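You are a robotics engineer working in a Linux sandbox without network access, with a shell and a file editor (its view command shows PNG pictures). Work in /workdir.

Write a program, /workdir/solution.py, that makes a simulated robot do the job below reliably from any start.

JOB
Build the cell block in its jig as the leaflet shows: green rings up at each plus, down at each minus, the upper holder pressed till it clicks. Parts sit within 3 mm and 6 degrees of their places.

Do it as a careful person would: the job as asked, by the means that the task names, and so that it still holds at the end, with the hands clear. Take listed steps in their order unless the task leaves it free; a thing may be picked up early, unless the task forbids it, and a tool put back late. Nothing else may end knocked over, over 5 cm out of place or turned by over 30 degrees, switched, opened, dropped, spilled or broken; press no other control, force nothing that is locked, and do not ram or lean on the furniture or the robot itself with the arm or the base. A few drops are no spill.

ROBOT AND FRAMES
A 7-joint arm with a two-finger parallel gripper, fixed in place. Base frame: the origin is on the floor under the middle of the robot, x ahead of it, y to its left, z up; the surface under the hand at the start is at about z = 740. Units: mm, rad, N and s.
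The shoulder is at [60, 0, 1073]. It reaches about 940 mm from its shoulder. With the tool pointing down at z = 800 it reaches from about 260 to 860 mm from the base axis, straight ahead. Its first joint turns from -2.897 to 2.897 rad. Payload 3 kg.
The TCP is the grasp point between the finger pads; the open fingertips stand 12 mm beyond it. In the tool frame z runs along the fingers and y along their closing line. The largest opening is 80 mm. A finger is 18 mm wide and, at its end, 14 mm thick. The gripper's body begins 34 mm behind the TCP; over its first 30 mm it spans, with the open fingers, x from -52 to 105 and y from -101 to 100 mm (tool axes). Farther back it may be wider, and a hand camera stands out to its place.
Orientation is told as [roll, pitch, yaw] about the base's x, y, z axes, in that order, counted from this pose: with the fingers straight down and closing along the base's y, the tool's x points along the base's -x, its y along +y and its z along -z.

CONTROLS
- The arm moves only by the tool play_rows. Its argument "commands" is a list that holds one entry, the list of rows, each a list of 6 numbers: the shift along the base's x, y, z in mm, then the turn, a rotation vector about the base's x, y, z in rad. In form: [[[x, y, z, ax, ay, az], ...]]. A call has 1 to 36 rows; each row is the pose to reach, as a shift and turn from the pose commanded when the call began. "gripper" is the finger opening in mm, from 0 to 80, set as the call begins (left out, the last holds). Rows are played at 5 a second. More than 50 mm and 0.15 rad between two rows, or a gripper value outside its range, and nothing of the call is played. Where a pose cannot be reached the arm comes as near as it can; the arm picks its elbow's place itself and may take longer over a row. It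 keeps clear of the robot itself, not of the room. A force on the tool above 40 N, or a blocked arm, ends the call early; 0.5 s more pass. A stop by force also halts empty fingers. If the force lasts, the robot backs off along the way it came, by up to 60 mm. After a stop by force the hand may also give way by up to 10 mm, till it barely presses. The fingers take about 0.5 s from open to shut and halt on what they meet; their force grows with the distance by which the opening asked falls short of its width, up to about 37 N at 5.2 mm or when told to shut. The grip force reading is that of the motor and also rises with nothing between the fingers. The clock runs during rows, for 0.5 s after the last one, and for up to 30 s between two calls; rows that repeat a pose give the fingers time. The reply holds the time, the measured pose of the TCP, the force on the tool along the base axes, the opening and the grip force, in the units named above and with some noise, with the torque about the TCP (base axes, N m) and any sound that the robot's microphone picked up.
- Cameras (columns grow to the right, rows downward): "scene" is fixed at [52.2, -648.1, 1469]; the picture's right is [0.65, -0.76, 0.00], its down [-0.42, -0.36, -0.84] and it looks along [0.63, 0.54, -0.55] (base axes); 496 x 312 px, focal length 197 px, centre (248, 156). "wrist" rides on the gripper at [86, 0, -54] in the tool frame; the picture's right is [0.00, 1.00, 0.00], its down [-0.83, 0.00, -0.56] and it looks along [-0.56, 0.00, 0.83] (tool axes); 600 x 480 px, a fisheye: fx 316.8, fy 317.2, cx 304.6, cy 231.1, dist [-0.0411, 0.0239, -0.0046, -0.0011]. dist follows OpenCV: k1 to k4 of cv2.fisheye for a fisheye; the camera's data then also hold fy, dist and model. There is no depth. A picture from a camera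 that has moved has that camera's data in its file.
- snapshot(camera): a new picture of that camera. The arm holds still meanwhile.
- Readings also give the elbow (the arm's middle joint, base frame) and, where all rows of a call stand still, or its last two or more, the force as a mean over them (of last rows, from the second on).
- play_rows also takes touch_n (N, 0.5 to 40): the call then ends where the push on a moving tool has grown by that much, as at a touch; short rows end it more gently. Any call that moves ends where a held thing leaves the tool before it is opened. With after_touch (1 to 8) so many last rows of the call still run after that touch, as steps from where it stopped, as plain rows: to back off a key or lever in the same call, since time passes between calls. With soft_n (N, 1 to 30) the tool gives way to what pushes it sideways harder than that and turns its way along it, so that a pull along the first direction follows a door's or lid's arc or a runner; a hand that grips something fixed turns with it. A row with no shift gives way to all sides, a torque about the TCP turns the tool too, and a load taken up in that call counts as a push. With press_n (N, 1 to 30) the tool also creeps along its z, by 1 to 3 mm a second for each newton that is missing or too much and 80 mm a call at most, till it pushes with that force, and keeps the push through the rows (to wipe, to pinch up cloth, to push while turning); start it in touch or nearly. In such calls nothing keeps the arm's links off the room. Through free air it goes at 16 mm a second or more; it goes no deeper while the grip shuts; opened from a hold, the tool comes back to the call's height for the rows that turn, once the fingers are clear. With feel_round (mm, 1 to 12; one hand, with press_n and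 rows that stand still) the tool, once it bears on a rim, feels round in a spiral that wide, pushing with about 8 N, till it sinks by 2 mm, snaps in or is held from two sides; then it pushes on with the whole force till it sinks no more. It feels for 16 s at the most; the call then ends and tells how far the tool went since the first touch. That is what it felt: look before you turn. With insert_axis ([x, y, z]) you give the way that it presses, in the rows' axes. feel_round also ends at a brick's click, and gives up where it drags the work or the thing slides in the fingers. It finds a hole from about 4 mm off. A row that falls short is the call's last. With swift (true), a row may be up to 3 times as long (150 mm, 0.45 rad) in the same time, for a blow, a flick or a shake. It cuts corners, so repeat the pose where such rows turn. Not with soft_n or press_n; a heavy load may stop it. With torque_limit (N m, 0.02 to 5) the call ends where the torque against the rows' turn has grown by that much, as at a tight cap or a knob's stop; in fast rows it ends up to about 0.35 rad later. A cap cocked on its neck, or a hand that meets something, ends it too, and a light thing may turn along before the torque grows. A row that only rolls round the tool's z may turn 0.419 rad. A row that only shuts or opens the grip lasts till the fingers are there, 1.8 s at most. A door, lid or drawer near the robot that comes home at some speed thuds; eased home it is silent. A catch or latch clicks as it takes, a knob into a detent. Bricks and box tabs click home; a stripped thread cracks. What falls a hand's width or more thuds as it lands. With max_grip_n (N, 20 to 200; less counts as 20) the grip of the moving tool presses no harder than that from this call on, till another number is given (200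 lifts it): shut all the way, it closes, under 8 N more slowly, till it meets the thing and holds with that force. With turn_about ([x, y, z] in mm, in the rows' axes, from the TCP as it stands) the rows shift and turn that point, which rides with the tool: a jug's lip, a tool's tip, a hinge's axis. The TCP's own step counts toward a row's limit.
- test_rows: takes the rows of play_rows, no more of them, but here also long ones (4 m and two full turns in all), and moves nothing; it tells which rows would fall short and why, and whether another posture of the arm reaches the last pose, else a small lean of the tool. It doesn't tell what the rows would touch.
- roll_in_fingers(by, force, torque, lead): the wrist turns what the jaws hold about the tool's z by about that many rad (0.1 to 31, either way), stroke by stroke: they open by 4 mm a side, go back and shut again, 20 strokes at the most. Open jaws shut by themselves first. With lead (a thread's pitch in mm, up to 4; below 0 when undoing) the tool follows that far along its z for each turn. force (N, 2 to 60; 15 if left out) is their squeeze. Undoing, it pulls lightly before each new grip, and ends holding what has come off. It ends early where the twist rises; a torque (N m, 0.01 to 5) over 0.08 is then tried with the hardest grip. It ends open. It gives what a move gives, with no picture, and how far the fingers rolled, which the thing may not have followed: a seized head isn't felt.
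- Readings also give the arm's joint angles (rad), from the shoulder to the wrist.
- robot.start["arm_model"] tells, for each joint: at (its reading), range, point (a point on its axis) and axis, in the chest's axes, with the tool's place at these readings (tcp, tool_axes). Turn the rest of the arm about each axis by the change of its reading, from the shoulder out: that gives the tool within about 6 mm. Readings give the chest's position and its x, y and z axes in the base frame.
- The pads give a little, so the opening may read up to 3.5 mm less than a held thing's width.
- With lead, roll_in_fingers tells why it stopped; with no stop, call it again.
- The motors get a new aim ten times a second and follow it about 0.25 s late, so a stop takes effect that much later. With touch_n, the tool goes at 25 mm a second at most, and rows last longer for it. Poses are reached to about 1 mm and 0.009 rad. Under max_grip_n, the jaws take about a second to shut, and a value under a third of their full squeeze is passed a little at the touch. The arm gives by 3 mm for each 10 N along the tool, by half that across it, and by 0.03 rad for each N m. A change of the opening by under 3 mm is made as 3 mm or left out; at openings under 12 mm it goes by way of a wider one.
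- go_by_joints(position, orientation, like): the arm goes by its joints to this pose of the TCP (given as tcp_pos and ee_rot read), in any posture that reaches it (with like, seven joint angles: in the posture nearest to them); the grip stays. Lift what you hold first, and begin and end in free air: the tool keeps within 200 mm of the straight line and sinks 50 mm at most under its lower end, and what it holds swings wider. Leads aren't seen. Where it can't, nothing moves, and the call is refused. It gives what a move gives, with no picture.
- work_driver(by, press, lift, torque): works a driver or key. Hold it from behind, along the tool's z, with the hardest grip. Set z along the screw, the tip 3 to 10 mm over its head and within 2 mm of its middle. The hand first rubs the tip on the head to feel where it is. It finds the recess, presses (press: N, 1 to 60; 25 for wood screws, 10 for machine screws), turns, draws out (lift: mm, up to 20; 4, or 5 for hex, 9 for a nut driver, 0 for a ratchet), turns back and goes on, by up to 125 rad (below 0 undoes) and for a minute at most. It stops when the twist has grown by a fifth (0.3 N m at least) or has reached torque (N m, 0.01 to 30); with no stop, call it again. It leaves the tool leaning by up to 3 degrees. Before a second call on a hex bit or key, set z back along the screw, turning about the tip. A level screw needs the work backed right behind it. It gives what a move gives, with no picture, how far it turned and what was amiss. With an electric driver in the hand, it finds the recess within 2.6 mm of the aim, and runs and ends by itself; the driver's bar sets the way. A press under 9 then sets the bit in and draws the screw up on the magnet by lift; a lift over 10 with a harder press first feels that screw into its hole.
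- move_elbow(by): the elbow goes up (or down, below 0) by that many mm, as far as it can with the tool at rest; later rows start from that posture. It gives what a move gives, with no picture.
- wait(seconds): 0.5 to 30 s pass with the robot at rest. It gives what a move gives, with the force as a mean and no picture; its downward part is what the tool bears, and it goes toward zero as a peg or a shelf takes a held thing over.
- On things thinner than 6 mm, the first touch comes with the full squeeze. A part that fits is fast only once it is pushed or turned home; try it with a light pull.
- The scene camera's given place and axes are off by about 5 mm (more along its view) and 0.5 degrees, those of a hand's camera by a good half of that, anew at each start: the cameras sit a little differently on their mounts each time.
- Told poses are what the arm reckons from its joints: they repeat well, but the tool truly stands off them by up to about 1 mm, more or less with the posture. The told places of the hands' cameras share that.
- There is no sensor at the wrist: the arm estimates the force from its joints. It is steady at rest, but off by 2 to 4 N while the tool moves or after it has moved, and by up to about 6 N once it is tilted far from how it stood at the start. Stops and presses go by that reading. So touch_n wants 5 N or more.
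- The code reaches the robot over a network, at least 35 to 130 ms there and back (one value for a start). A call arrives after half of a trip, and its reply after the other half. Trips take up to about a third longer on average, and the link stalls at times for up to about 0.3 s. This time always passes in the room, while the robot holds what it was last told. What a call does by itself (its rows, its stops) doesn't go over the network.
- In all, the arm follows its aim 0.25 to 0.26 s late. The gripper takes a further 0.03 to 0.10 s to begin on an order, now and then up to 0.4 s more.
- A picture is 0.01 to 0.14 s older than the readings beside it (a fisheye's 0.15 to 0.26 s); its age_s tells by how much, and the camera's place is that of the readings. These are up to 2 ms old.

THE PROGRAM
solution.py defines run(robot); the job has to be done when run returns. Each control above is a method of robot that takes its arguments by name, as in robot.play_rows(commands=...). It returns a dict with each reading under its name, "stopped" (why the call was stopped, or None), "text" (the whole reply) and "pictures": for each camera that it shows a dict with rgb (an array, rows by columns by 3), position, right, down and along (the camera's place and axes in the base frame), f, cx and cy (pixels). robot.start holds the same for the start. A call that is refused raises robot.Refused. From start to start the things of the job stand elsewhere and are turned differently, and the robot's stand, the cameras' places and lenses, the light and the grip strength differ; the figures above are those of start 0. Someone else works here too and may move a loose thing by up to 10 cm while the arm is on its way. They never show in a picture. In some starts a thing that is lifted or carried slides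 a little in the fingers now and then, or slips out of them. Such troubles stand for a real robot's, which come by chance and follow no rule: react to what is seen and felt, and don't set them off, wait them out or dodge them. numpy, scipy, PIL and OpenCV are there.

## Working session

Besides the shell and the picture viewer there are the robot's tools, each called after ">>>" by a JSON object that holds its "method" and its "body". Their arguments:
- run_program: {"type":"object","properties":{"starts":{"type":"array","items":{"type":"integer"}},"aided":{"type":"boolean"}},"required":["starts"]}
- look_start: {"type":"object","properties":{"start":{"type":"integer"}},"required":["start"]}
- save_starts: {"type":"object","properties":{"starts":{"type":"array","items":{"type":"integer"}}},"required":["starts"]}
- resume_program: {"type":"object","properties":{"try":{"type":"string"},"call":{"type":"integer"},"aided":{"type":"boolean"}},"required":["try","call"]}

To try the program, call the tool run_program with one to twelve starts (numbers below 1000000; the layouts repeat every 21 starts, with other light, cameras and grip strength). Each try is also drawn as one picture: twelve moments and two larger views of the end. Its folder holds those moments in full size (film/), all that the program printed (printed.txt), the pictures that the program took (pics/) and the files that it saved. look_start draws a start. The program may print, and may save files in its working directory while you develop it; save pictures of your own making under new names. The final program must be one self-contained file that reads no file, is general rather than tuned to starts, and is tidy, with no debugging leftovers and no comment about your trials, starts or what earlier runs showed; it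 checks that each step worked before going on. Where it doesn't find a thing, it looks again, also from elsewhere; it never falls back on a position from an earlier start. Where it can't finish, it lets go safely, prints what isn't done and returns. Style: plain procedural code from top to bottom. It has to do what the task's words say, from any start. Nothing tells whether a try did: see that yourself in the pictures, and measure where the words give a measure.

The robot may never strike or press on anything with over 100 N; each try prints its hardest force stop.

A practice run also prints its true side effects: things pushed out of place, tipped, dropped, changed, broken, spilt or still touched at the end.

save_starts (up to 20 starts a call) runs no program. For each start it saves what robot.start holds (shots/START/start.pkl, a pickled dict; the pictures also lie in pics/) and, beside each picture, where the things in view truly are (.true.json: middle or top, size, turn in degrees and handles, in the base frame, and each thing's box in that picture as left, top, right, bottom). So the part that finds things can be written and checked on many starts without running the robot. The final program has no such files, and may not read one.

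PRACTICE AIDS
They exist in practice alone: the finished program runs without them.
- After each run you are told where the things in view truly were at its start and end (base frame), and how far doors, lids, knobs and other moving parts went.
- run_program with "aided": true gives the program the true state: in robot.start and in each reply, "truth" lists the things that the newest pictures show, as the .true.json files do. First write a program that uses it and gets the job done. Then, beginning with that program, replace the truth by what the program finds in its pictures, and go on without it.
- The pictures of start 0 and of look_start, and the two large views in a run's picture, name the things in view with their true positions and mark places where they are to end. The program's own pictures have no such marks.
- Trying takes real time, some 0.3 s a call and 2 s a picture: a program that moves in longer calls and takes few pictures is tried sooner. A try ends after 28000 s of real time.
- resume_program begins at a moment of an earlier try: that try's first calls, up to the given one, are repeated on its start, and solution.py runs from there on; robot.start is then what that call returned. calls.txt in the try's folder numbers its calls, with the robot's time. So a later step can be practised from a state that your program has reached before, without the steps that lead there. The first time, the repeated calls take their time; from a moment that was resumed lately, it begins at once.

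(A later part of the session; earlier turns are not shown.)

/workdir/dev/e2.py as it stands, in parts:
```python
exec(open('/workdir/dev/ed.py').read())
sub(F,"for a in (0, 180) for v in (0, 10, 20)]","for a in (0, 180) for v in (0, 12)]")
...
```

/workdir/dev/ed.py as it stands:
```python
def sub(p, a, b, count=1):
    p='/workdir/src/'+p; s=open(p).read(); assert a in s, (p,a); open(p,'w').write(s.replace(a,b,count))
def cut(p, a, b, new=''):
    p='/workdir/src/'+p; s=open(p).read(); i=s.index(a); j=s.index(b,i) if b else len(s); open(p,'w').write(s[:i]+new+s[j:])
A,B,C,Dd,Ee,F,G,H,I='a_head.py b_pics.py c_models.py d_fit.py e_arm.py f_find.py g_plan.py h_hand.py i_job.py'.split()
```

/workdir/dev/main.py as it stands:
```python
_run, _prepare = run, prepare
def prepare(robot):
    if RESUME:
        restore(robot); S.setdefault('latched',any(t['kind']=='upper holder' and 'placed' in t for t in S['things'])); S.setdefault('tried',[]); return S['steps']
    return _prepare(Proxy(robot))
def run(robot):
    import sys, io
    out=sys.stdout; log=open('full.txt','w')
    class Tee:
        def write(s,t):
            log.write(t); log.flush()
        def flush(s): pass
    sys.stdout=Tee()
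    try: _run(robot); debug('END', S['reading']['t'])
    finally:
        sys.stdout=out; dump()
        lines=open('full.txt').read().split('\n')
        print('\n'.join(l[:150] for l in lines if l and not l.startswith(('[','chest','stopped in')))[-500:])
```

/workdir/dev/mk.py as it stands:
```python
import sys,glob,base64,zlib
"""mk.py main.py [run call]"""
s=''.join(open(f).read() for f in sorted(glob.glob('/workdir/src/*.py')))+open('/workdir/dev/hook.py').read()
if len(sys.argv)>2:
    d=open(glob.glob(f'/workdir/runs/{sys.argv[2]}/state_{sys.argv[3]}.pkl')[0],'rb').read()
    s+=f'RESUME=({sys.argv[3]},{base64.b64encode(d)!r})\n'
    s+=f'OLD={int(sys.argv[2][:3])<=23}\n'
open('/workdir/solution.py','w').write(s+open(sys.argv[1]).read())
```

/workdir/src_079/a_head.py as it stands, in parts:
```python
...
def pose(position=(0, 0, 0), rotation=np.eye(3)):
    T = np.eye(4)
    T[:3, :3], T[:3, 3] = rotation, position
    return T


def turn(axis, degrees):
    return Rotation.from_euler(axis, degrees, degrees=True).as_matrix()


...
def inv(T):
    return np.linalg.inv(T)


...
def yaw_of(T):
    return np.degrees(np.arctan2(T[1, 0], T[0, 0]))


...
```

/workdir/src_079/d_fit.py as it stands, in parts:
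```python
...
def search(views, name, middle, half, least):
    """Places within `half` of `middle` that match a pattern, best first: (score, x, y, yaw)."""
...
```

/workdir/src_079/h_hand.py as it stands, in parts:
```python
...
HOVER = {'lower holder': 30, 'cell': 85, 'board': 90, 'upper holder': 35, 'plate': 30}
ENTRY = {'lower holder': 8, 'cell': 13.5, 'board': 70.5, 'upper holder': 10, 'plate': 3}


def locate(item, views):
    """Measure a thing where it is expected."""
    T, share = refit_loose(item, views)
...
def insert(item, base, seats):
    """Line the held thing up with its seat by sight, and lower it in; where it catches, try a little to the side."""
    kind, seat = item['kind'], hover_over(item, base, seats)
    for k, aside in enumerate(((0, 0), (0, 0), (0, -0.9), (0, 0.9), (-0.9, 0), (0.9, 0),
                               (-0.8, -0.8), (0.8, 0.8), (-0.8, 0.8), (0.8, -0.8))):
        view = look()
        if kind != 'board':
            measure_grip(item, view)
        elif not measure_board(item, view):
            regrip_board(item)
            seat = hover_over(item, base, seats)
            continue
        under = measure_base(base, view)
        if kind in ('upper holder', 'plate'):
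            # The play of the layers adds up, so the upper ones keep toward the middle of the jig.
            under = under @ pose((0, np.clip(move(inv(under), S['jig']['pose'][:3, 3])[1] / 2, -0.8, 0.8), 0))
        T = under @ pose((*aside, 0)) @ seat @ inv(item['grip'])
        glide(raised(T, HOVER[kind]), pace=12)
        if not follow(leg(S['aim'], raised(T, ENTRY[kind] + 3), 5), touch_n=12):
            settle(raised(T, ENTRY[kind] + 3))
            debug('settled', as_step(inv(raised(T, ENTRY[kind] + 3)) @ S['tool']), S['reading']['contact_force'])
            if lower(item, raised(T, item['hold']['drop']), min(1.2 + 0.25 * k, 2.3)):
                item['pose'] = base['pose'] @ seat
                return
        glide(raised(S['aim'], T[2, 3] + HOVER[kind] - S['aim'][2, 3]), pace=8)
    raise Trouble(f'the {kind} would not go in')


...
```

```bash
cd /workdir; cat src/g_plan.py
```

```text
# ---------------------------------------------------------------- choosing a grasp

def cloud(kind):
    """Points that fill a thing's shape."""
    clouds = S.setdefault('clouds', {})
    if kind not in clouds:
        points = []
        for part in SHAPES[kind]:
            low, high = np.r_[part['outline'].min(0), part['z'][0]], np.r_[part['outline'].max(0), part['z'][1]]
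            axes = [np.linspace(a, b, int((b - a) / 9) + 2) for a, b in zip(low, high)]
            grid = np.stack(np.meshgrid(*axes), -1).reshape(-1, 3)
            edges = part['edges'][:, 0]
            points += [grid[(grid @ part['normals'].T <= part['offsets'] + 0.01).all(1)],
                       edges[(edges[:, 2] > high[2] - 0.01) | (np.arange(len(edges)) % 5 == 0)]]
        clouds[kind] = np.vstack(points)
    return clouds[kind]


def obstacles(middle, *without):
    points = np.vstack([move(item['pose'], cloud(item['kind'])) for item in S['things']
                        if not any(item is other for other in without)])
    return points[np.linalg.norm(points[:, :2] - middle[:2], axis=1) < 330]


def clearance(T, opening, points):
    """The least distance of fingers, hand, camera and wrist from these points and from the bench."""
    y = opening / 2
    boxes = np.array([[(-9, y, -3), (9, y + 14, 12)], [(-10, y, -34), (10, y + 22, -3)],
                      [(-52, -101, -64), (52, 101, -34)], [(-60, -101, -260), (60, 101, -64)],
                      [(52, -35, -120), (105, 35, -34)]], float)
    wrist = 88 * unit(move(inv(T), SHOULDER) * (1, 1, 0)) - (0, 0, 207)
    up = np.array([T[2, 0], -abs(T[2, 1]), T[2, 2]])
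    lowest = T[2, 3] + np.minimum(boxes[:, 0] * up, boxes[:, 1] * up).sum(1).min()
    p = move(inv(T), points[points[:, 2] > lowest - 12])
    gaps = [np.linalg.norm(p - wrist, axis=1).min(initial=82) - 70]
    p[:, 1] = abs(p[:, 1])
    gaps += [np.linalg.norm(p - np.clip(p, low, high), axis=1).min(initial=12) for low, high in boxes]
    return min(*gaps, 4 * (lowest - TABLE))


def grasp(item, point, yaw, tilt, width, room=12, cost=0.0, drop=0.0, roll=0.0, twist=0.0):
    """A way to hold a thing: the tool at a point, tilted about the fingers' closing line.

    The fingers open by `room` more than its `width`. `drop` is how far over its seat the thing has to be let go.
    With `roll` or `twist` the fingers stand askew to the thing, and swing it round by that much as they close.
    """
    T = tool_pose(point, yaw) @ pose(rotation=turn('y', tilt))
    return {'grip': inv(T) @ item['pose'], 'width': width, 'widest': width + 2 + abs(roll) / 4, 'drop': drop,
            'opening': min(80, width + room + (abs(roll) + abs(twist)) / 2),
            'skew': inv(T) @ turned(T, turn('ZXZ', [yaw + twist, roll, -yaw]), T[:3, 3]),
            'cost': cost + abs(tilt) / 2 + abs(twist) + 2 * abs(roll)}


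def tool_on(item, hold):
    """Where the tool has to be for this grasp."""
    return item['pose'] @ inv(hold['grip']) @ hold['skew']


def either_way(largest, steps=(0, 7, 14, 22, 30, 37, 43, 50)):
    return sorted({side * angle for angle in steps for side in BOTH if angle <= largest})


def cell_grasps(cell, roughly):
    middle, axis = cell['pose'][:3, 3], cell['pose'][:3, 2]
    if end_up(cell):
        top, yaws = middle + 35 * end_up(cell) * axis, range(0, 360, 15)
        return ([grasp(cell, top - (0, 0, depth), yaw, tilt, 21, cost=8 - depth, roll=roll)
                 for depth in (8, 0) for yaw in yaws for tilt in either_way(50 if roughly else 30)
                 for roll in either_way(32 * roughly, (0, 12, 24, 32))]
                + [grasp(cell, top + (0, 0, 3.5), yaw, 0, 21, cost=25 + 70 * roughly, drop=8.5) for yaw in yaws])
    along = np.degrees(np.arctan2(axis[1], axis[0]))
    across = [grasp(cell, middle + x * axis + (0, 0, 6 + abs(tilt) / 30 + high), along + a, tilt, 21,
                    cost=abs(x) / 10 + 3 * high, twist=twist)
              for x in (0, 30, -30) for a in (0, 180) for tilt in either_way(43) for high in (0, 3.5)
              for twist in either_way(30, (0, 15, 30))]
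    return across + [grasp(cell, middle + (0, 0, 6 + abs(tilt) / 30), along + a, tilt, 70, cost=15)
                     for a in (90, 270) for tilt in either_way(43)]


def grasps(item, roughly=False):
    """Ways to hold a thing for building it in or, `roughly`, just for bringing it nearer."""
    kind, standing = item['kind'], end_up(item)
    if kind == 'cell':
        return cell_grasps(item, roughly)
    # The grips are worked out on a level copy at the origin; they hold for the thing however it lies.
    copy = thing(kind, pose(rotation=turn('x', 0 if standing == 1 else 90)))
    if kind == 'lower holder' and not standing:
        return [grasp(copy, (x, -along, 7), yaw, tilt, 8.7, 16, abs(along - 40) / 4)
                for x in (78, -78) for along in (28, 40, 50) for yaw in (90, 270) for tilt in either_way(43)]
    if kind == 'lower holder':
        return [grasp(copy, (x, 0, 74.5 + abs(tilt) / 12), yaw, tilt, 4.6, 18)
                for x in (80, -80) for yaw in (90, 270) for tilt in either_way(43 if roughly else 14)]
    if kind == 'upper holder':
        by_a_tab = [grasp(copy, (x, 0, 15 + abs(tilt) / 12 + abs(roll) / 4), yaw, tilt, 14,
                          cost=30, roll=roll, twist=twist)
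                    for x in (84, -84) for yaw in (0, 180) for tilt in either_way(37)
                    for roll in either_way(16, (0, 8, 16)) for twist in either_way(20, (0, 20)) if roughly]
        return by_a_tab + [grasp(copy, (x, 0, 14.5 + abs(tilt) / 15), yaw, tilt, 59.5, cost=abs(x) / 3)
                           for x in either_way(62 * roughly, (0, 24.5, 49, 62)) for yaw in (0, 180)
                           for tilt in either_way(37 if roughly else 22)]
    if kind == 'caddy':
        return [grasp(copy, (x, 0, 23), yaw, tilt, 74)
                for x in (46, -46) for yaw in (0, 180) for tilt in either_way(50)]
    if upturned_plate(item):
        # By its raised edge, and gently, since its lowest edge is pressed on the mat as the fingers swing it round.
        quarters = round(uphill(item) / 90)
        copy['pose'] = copy['pose'] @ flat(0, 0, 0, 90 * quarters)
        return [dict(grasp(copy, (0, 0, 24.5 if quarters % 2 else 29), yaw, tilt, 0.4, 10, roll=roll), force=20)
                for yaw in (0, 180) for tilt in either_way(37) for roll in either_way(54, (0, 10, 20, 28, 36, 45, 54))]
    if kind == 'plate':
        return [grasp(copy, (0, 0, 15 + abs(tilt) / 12), yaw, tilt, 14 if yaw % 180 else 0.6, 16, yaw % 180 / 6,
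                      twist=twist)
                for yaw in range(0, 360, 90 if roughly else 180) for tilt in either_way(43 if roughly else 30)
                for twist in either_way(30 * (roughly and yaw % 180 == 0), (0, 15, 30))]
    if not standing:
        return [grasp(copy, (x, -33, high + min(3, abs(tilt) / 6)), yaw, tilt, 65.8, 14,
                      abs(x) / 4 + abs(tilt) + 2 * abs(twist) + 2 * high, twist=twist)
                for x in either_way(60, (0, 20, 40, 60)) for yaw in (0, 180) for tilt in either_way(37)
                for twist in either_way(12, (0, 12)) for high in (11, 13)]
    if not roughly:
        return [grasp(copy, (0, 0, 67), yaw, 0, 1.6, 18, drop=16) for yaw in (0, 180)]
    return [grasp(copy, (x, 0, 66 + abs(tilt) / 12), yaw, tilt, 1.6, 18, abs(x) / 6 + 2 * abs(twist), twist=twist)
            for x in either_way(70, (0, 25, 50, 70)) for yaw in (0, 180) for tilt in either_way(50)
            for twist in either_way(25, (0, 7, 14, 20, 25))]


def rating(T, opening, points):
    """What it costs to put the hand at T; infinite where it cannot go."""
    angles = angles_of(T)
    wrist, sideways = angles[0] - bearing(T[:3, 3]), angles[1:] @ unit(T[:2, 3] - SHOULDER[:2])
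    reach = min(reach_left(T), reach_left(above(T)))
    if T[2, 2] > -0.6 or abs(wrist - 45) > min(150, 165 - abs(sideways)) or reach < 3:
        return np.inf
    gap = clearance(T, opening, points)
    return np.inf if gap < 1.2 else 40 / gap + abs(wrist - 30) / 60 + 6 * max(0, 8 - reach)


def best_seat(hold, seats, points):
    """Of the poses that a held thing may end in, the one that suits the hand best: (cost, pose)."""
    return min(((rating(raised(seat, hold['drop'] + 1.5) @ inv(hold['grip']), hold['width'] + 6, points), seat)
                for seat in seats), key=lambda option: option[0])


def times_tried(T):
    """How often the hand has gone for a thing at this place, and from this side."""
    steps = [as_step(inv(T) @ earlier) for earlier in S['tried']]
    return sum(np.linalg.norm(step[:3]) < 15 and np.linalg.norm(step[3:]) < 10 for step in steps)


def choose_grasp(item, seats, options, ignoring=()):
    """The best grasp that serves both for picking a thing up and for setting it on one of the seats."""
    here, there = obstacles(item['pose'][:3, 3], item, *ignoring), obstacles(seats[0][:3, 3], item, *ignoring)
    everything = np.vstack([here, move(item['pose'], cloud(item['kind']))])
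    best, choice = np.inf, None
    for hold in sorted(options, key=lambda hold: hold['cost']):
        if hold['cost'] + 6 > best:
            break
        T = tool_on(item, hold)
        cost = hold['cost'] + rating(T, hold['opening'], here)
        way_in = [T] + [raised(backed(T, 45), z) for z in (0, 15, 30, 45, 60)]
        if (cost + 3 < best and reach_left(above(way_in[1])) > 2
                and all(reach_left(U) > 2 and clearance(U, hold['opening'], everything) > 1.2 for U in way_in)):
            cost += best_seat(hold, seats, there)[0] + 8 * times_tried(T)
            if cost < best:
                best, choice = cost, hold
    return choice


def choose_drag(item, distance=90):
    """Where the shut fingers, set on a thing, begin a drag into the open that sweeps up nothing else, and its shift."""
    body = move(item['pose'], cloud(item['kind']))
    middle, footprint = body.mean(0), cKDTree(body[:, :2])
    others = obstacles(middle, item)
    spots = [middle, middle + 0.6 * (min(body, key=radius) - middle)]
    spots = [np.r_[spot[:2], body[footprint.query_ball_point(spot[:2], 10), 2].max(initial=TABLE)] for spot in spots]
    options = []
    for way in (turn('z', heading)[:, 0] for heading in range(0, 360, 10)):
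        gaps = np.array([footprint.query((others - s * way)[:, :2])[0] for s in np.linspace(0, distance, 6)])
        swept = ((gaps[0] > 9) & (gaps.min(0) < 6) | (gaps[-1] < 6)).sum()
        cost = (swept - gaps[-1].min(initial=40) + abs(radius(middle + distance * way) - 600) / 5
                + max(0, 40 - room_to_the_edge(body + distance * way)))
        if upturned_plate(item):
            # The fingers would slide off its slope, so they come down behind it and push it along.
            spots = [np.r_[(middle - 50 * way)[:2], TABLE + 4]]
        options += [(cost + abs(tilt) / 3 + 25 * k, way,
                     tool_pose(spot + (0, 0, abs(tilt) / 6), yaw) @ pose(rotation=turn('y', tilt)))
                    for k, spot in enumerate(spots) for yaw in range(0, 360, 30)
                    for tilt in either_way(45, (0, 15, 30, 45)) if cost < 120]
    for _, way, T in sorted(options, key=lambda option: option[0]):
        path = [pose(s * way) @ backed(T, 12) for s in np.linspace(0, distance, 5)]
        if all(rating(U, 0, others) < 20 for U in path + [raised(path[0], 20)]):
            return path[0], distance * way
    return None, None


def rake_poses(item, caddy, overlap, aside, shift):
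    """Poses in which a caddy, sloping away from the robot, overlaps a thing's top and can be drawn back by `shift`."""
    body = move(item['pose'], cloud(item['kind']))
    top = np.r_[body[body[:, 2] > body[:, 2].max() - 3, :2].mean(0), body[:, 2].max()]
    others = cKDTree(obstacles(top, item, caddy, *cells_in(caddy)))
    poses = [flat(*top, bearing(top) + heading) @ pose(rotation=turn('y', slope)) @ flat(overlap - 66, y, 0, yaw)
             for heading in (0, -15, 15) for slope in (12, 20) for y in (0, -aside, aside) for yaw in (0, 180)]
    steps = np.vstack([np.linspace((0, 0, 0), end, 6) for end in (shift, (0, 0, 120))])
    return [T for T in poses if move(T, cloud('caddy'))[:, 2].min() > TABLE + 1
            and others.query(move(T, cloud('caddy')) + steps[:, None])[0].min() > 8]


def choose_rake(item, shift):
    """The emptiest caddy that reaches over a thing, the grasp for it and the poses in which it does."""
    caddies = sorted(known('caddy'), key=lambda caddy: len(cells_in(caddy)))
    for aside, caddy, overlap in product((25, 44, 55), caddies, (45, 35, 25, 15, 5, -5)):
        seats = rake_poses(item, caddy, overlap, aside, shift)
        hold = choose_grasp(caddy, seats, grasps(caddy), cells_in(caddy)) if seats and end_up(caddy) == 1 else None
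        if hold is not None:
            return caddy, hold, seats
    raise Trouble(f"the {item['kind']} is out of reach")
```

```bash
cd /workdir; cat > dev/stat_ins2.py <<'E'
import glob,re,collections,numpy as np
np.set_printoptions(precision=2,suppress=True,linewidth=170)
def vec(s): return np.array([float(x) for x in s.split()])
for f in sorted(glob.glob('runs/0[6-8]*_start*/full.txt')):
    kind=None;n=0;out=[];bz=[]
    for l in open(f):
        m=re.search(r'\] PART (.*?) \[',l)
        if m: kind=m.group(1); n=0; g=None
        if '] base [' in l and kind=='plate': n+=1; bz.append(vec(re.search(r'base \[(.*?)\]',l).group(1))[2])
        if '] grip [' in l and kind=='plate' and g is None: g=vec(re.search(r'grip \[(.*?)\]',l).group(1))[0]
        if 'would not go in' in l and kind=='plate': out.append('FAIL'); kind=None
        if '] placed [' in l and kind=='plate':
            out.append(f"{n}:{vec(re.search(r'placed .(.*?). ',l).group(1))[:3]}" if 0 else '%d:%s g%.1f'%(n,vec(re.search(r'placed \[(.*?)\]',l).group(1)).round(1),g)); kind=None
    if len(out)>=2:
        import pickle,zlib
        s=sorted(glob.glob(f[:-8]+'state_*.pkl'))
        e=pickle.loads(zlib.decompress(open(s[0],'rb').read()))['mount error'] if s else ''
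        print(f[5:-9],e[[0,2,4]],'z%.1f'%np.mean(bz),*out)
E
python dev/stat_ins2.py
```

```text
060_start88 [-4.34  2.4  -0.09] z0.5 4:[0.8 1.3 0.4] g0.7 1:[-0.2  1.   0.2] g0.1 3:[-0.7  0.9  0.2] g0.2
060_start89 [ 0.15 -0.34 -0.29] z0.0 1:[0.6 0.6 0.8] g-0.1 1:[0.4 0.5 0.7] g0.2 1:[0.7 0.6 0.7] g-0.5
060_start90 [1.81 0.39 0.26] z-0.3 1:[0. 0. 0.] g-0.4 1:[0. 0. 0.] g-0.4 1:[-0.5  0.   0.3] g-0.3
060_start91 [ 2.01 -0.29  0.04] z0.4 2:[0.  1.  0.4] g-0.1 FAIL 1:[-0.3  0.5  0.6] g0.9 1:[-0.   1.1  0.5] g0.3
060_start92 [ 5.16 -3.89  0.33] z0.3 1:[1.2 0.9 0.7] g0.4 1:[-0.1  0.3  0.6] g0.8 1:[0.4 0.2 0.5] g-0.3
060_start93 [ 2.7  -1.    0.16] z0.5 1:[0.3 1.2 0.2] g1.2 1:[0. 0. 0.] g-0.3 5:[-0.3  1.2  0.3] g-0.6
060_start94 [ 0.55 -2.3   0.07] z0.7 2:[-0.2  1.1  0.5] g0.5 1:[0.5 1.1 0.6] g-0.6 4:[0.  1.2 0.3] g0.4
060_start95 [ 2.59 -1.78  0.06] z0.4 1:[0.6 1.1 0.5] g0.6 1:[0.7 0.7 0.6] g-0.4 1:[0.8 1.1 0.2] g-0.0
060_start96 [-2.22 -3.16 -0.23] z0.4 1:[0.2 0.1 1.6] g0.5 1:[ 0.5 -0.3  2.3] g1.0 6:[0.1 0.3 1.1] g1.1
060_start98 [-0.84  1.11 -0.18] z0.6 1:[0.5 1.1 0.3] g0.6 1:[-0.3  1.1  0.1] g0.1 1:[0.4 0.6 0.4] g0.3
062_start105 [-0.84 -1.38  0.22] z0.5 1:[-0.4  1.2  0.5] g0.6 1:[-0.3  0.8  0.8] g0.5 1:[-0.4  0.7  0.6] g-0.7
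062_start106 [-0.21 -2.42  0.03] z0.2 5:[0. 0. 0.] g0.8 1:[0. 0. 0.] g0.3 5:[0. 0. 0.] g0.6
062_start107 [ 1.68 -4.39 -0.26] z0.3 5:[0. 0. 0.] g0.0 3:[-0.1  1.   0. ] g-0.9 FAIL 5:[0.  1.3 0.2] g-0.6
062_start108 [-3.07 -0.19 -0.26] z0.2 1:[0.7 0.8 1.2] g0.8 1:[0.6 0.1 1. ] g-0.1 1:[-0.1  0.6  0.5] g0.5
062_start109 [0.72 1.02 0.21] z-0.4 1:[0.8 0.2 1. ] g1.2 1:[ 1.  -0.   1.1] g0.0 1:[ 0.6 -0.1  0.8] g0.3
062_start110 [-2.7  -0.85  0.07] z0.7 1:[-0.5  1.1  0.7] g0.2 1:[-0.6  0.9  0.4] g-0.3 1:[-0.7  1.1 -0. ] g0.5
062_start111 [-2.35  0.8   0.23] z0.6 2:[ 0.1 -0.7  0.2] g2.0 1:[-0.8  0.4 -0.1] g1.1 1:[0.1 1.4 0.3] g-0.0
062_start112 [ 1.67 -3.11  0.28] z0.8 5:[-0.6  1.2  0.3] g-0.4 2:[-0.7  0.5  0.9] g0.6 3:[-0.3  0.7  0.2] g0.4
062_start113 [0.61 0.44 0.11] z-0.2 5:[-0.   0.7  0.2] g0.2 5:[ 0.4 -0.1  0.8] g0.1 1:[0.4 0.1 0.6] g-0.5
062_start114 [ 1.68 -5.71  0.17] z0.7 1:[0. 0. 0.] g0.6 1:[-0.5  1.3 -0. ] g-0.0 1:[-0.4  1.4  0.2] g-0.2
062_start115 [0.38 3.06 0.11] z0.8 1:[-0.7 -1.   0.9] g-0.2 1:[-0.1  1.   0.5] g-0.2 1:[-0.3  0.9  0.3] g0.6
062_start116 [ 0.57 -1.02 -0.28] z0.5 2:[-0.5  1.3  0.1] g0.5 1:[0. 0. 0.] g-0.4 1:[-0.1  1.   0.4] g-1.0
066_start118 [ 2.21 -5.16  0.27] z0.2 3:[-0.8  0.4  0.1] g0.1 1:[0.1 0.6 1.4] g0.8 8:[0.6 0.4 1.1] g1.7
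070_start135 [-1.32 -2.9   0.47] z1.1 1:[0.1 1.1 1.1] g0.5 1:[0.4 0.7 1.4] g1.4 1:[0.7 0.7 1.2] g1.6
071_start90 [1.81 0.39 0.26] z-0.1 1:[-0.6 -0.5  0.6] g-0.2 2:[ 0.3 -1.6  4.6] g0.0 1:[0.  0.8 0.1] g-0.5
072_start90 [1.81 0.39 0.26] z-0.3 1:[ 0.1 -0.8  0.6] g-0.8 1:[ 0.5 -0.7  1. ] g-0.7
073_start90 [1.81 0.39 0.26] z-0.3 FAIL 1:[0.  0.8 0.4] g-0.7
074_start90 [1.81 0.39 0.26] z-0.2 1:[ 0.9 -1.5  2.3] g-0.1 3:[0. 0. 0.] g-0.8 1:[ 0.7 -1.3  1. ] g-0.4
075_start90 [1.81 0.39 0.26] z-0.1 1:[0.6 0.2 0.8] g-0.8 1:[0.8 0.  0.5] g-0.9
080_start158 [ 3.27 -4.73 -0.06] z0.8 FAIL FAIL FAIL 5:[-0.   1.8  0. ] g-1.1 FAIL 1:[0. 0. 0.] g-1.2 2:[-0.6  0.9  0.3] g-1.3
```

```bash
cd /workdir; cat > dev/e1.py <<'E'
exec(open('/workdir/dev/ed.py').read())
sub(H,"""ENTRY = {'lower holder': 8, 'cell': 13.5, 'board': 70.5, 'upper holder': 10, 'plate': 3}
""","""ENTRY = {'lower holder': 8, 'cell': 13.5, 'board': 70.5, 'upper holder': 10, 'plate': 3}
# Where a thing is tried, off its seat as seen: toward the camera, which judges that way worst, and across it.
ASIDE = ((0, 0), (-0.6, 0), (-1.5, 0), (0, -0.9), (0, 0.9), (1, 0),
         (-2.5, 0), (-1.3, -1), (-1.3, 1), (2, 0), (1, -1), (1, 1))
""")
sub(H,"""    for k, aside in enumerate(((0, 0), (0, 0), (0, -0.9), (0, 0.9), (-0.9, 0), (0.9, 0),
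                               (-0.8, -0.8), (0.8, 0.8), (-0.8, 0.8), (0.8, -0.8))):
""","""    for k, aside in enumerate(ASIDE):
""")
sub(H,"""        T = under @ pose((*aside, 0)) @ seat @ inv(item['grip'])
""","""        T = under @ seat @ inv(item['grip'])
        T = pose(turn('z', yaw_of(T)) @ (*aside, 0)) @ T
""")
E
python dev/e1.py; python dev/mk.py dev/main.py 080_start158 541
```

```text
(no output)
```

>>> {"method": "resume_program", "body": {"try": "080_start158", "call": 541}}

```text
start 158: the program ran to its end; ended at 1361 s after 148 calls; force stops 0; side effects: none; picture: runs/082_start158/film.png
truly, at the start (base frame, mm): black lower holder middle [718.0, 317.0, 776.0], turned -6.0 degrees; green sensing board middle [749.0, 577.0, 781.0], turned 1.0 degrees; banded cell middle [788.0, -154.0, 775.0], turned -114.0 degrees; banded cell middle [675.0, -139.0, 781.0], turned -19.0 degrees; banded cell middle [727.0, -178.0, 781.0], turned 122.0 degrees; banded cell middle [682.0, -185.0, 781.0], turned 75.0 degrees; banded cell middle [812.0, -93.0, 775.0], turned -117.0 degrees; banded cell middle [563.0, 317.0, 775.0], turned -112.0 degrees; banded cell middle [668.0, -94.0, 781.0], turned -113.0 degrees; banded cell middle [725.0, 402.0, 781.0], turned -166.0 degrees; banded cell middle [803.0, 449.0, 775.0], turned -149.0 degrees; banded cell middle [675.0, 492.0, 781.0], turned -41.0 degrees; banded cell middle [677.0, 446.0, 781.0], turned 53.0 degrees; banded cell middle [721.0, 494.0, 781.0], turned 6.0 degrees; tabbed nickel plate middle [531.0, -114.0, 750.0], turned 75.0 degrees; tabbed nickel plate middle [500.0, -270.0, 750.0], turned 69.0 degrees
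truly, at the end (base frame, mm): black lower holder middle [595.0, 150.0, 786.0], turned -90.0 degrees; banded cell middle [577.0, 88.0, 787.0], turned -11.0 degrees; banded cell middle [612.0, 88.0, 787.0], turned 74.0 degrees; tabbed nickel plate middle [595.0, 101.0, 835.0], turned 90.0 degrees; tabbed nickel plate middle [595.0, 149.0, 835.0], turned 90.0 degrees; tabbed nickel plate middle [595.0, 198.0, 835.0], turned -90.0 degrees; blue upper holder middle [595.0, 150.0, 821.0], turned -90.0 degrees; yellow cell caddy middle [698.0, -136.0, 752.0], turned -82.0 degrees; leaflet middle [985.0, 132.0, 873.0], turned -80.0 degrees; yellow cell caddy middle [700.0, 447.0, 752.0], turned -88.0 degrees
The cell block is built.
```

```bash
cd /workdir; grep "STEP\|down\|placed" runs/082_start158/full.txt | cut -c1-160; python dev/final.py; cp solution.py dev/final_083.py; rm -rf src_083; cp -r src src_083
```

```text
[541 p-1] STEP nickel plate 1
[563 p3] down [ 0.22  0.12 -3.38  0.1   0.22  0.08] [0.6, 0.7, 0.7]
[572 p4] down [-1.1  -0.17 -0.41 -0.32  0.19 -0.02] [-0.4, 0.0, 0.9]
[576 p5] placed [0. 0. 0.] [0. 0. 0.] 0.0
[584 p9] placed [ 0.41 -0.01  1.04] [0.   0.   0.07] 0.83
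[584 p9] STEP nickel plate 2
[603 p13] down [-0.54  0.09 -0.47 -0.14  0.06 -0.1 ] [-0.8, 3.9, 3.0]
[607 p14] placed [0. 0. 0.] [ 0.  0. -0.] 0.0
[615 p18] placed [ 0.29 -0.07  1.1 ] [0.   0.   0.07] 0.87
[615 p18] STEP nickel plate 3
[634 p22] down [-0.11 -0.47 -2.5   0.29  0.3  -0.1 ] [0.5, 2.2, 6.9]
[640 p23] down [ 0.21 -0.04 -2.81 -0.01  0.52  0.11] [0.3, 0.6, 1.4]
[649 p24] down [ 0.21 -0.37 -1.7   0.04 -0.5   0.07] [0.0, 0.7, 4.9]
[658 p25] down [ 0.55 -0.5  -2.88  0.01  0.4   0.19] [0.3, 0.1, 1.9]
[667 p26] down [ 0.93 -0.18 -2.93  0.    0.03 -0.03] [0.8, 0.3, 3.1]
[676 p27] down [ 0.34  0.1  -3.01  0.4   0.29 -0.01] [1.0, 1.6, 2.7]
[682 p28] down [-0.04 -0.45 -1.5  -0.08 -0.16 -0.05] [-1.2, -0.1, 6.3]
[686 p29] placed [0.52 0.98 0.64] [0.   0.   0.11] 0.96
unused top: set()
UNDEFINED in through {'pace'}
UNDEFINED in glide {'pace'}
1855 lines False False
```

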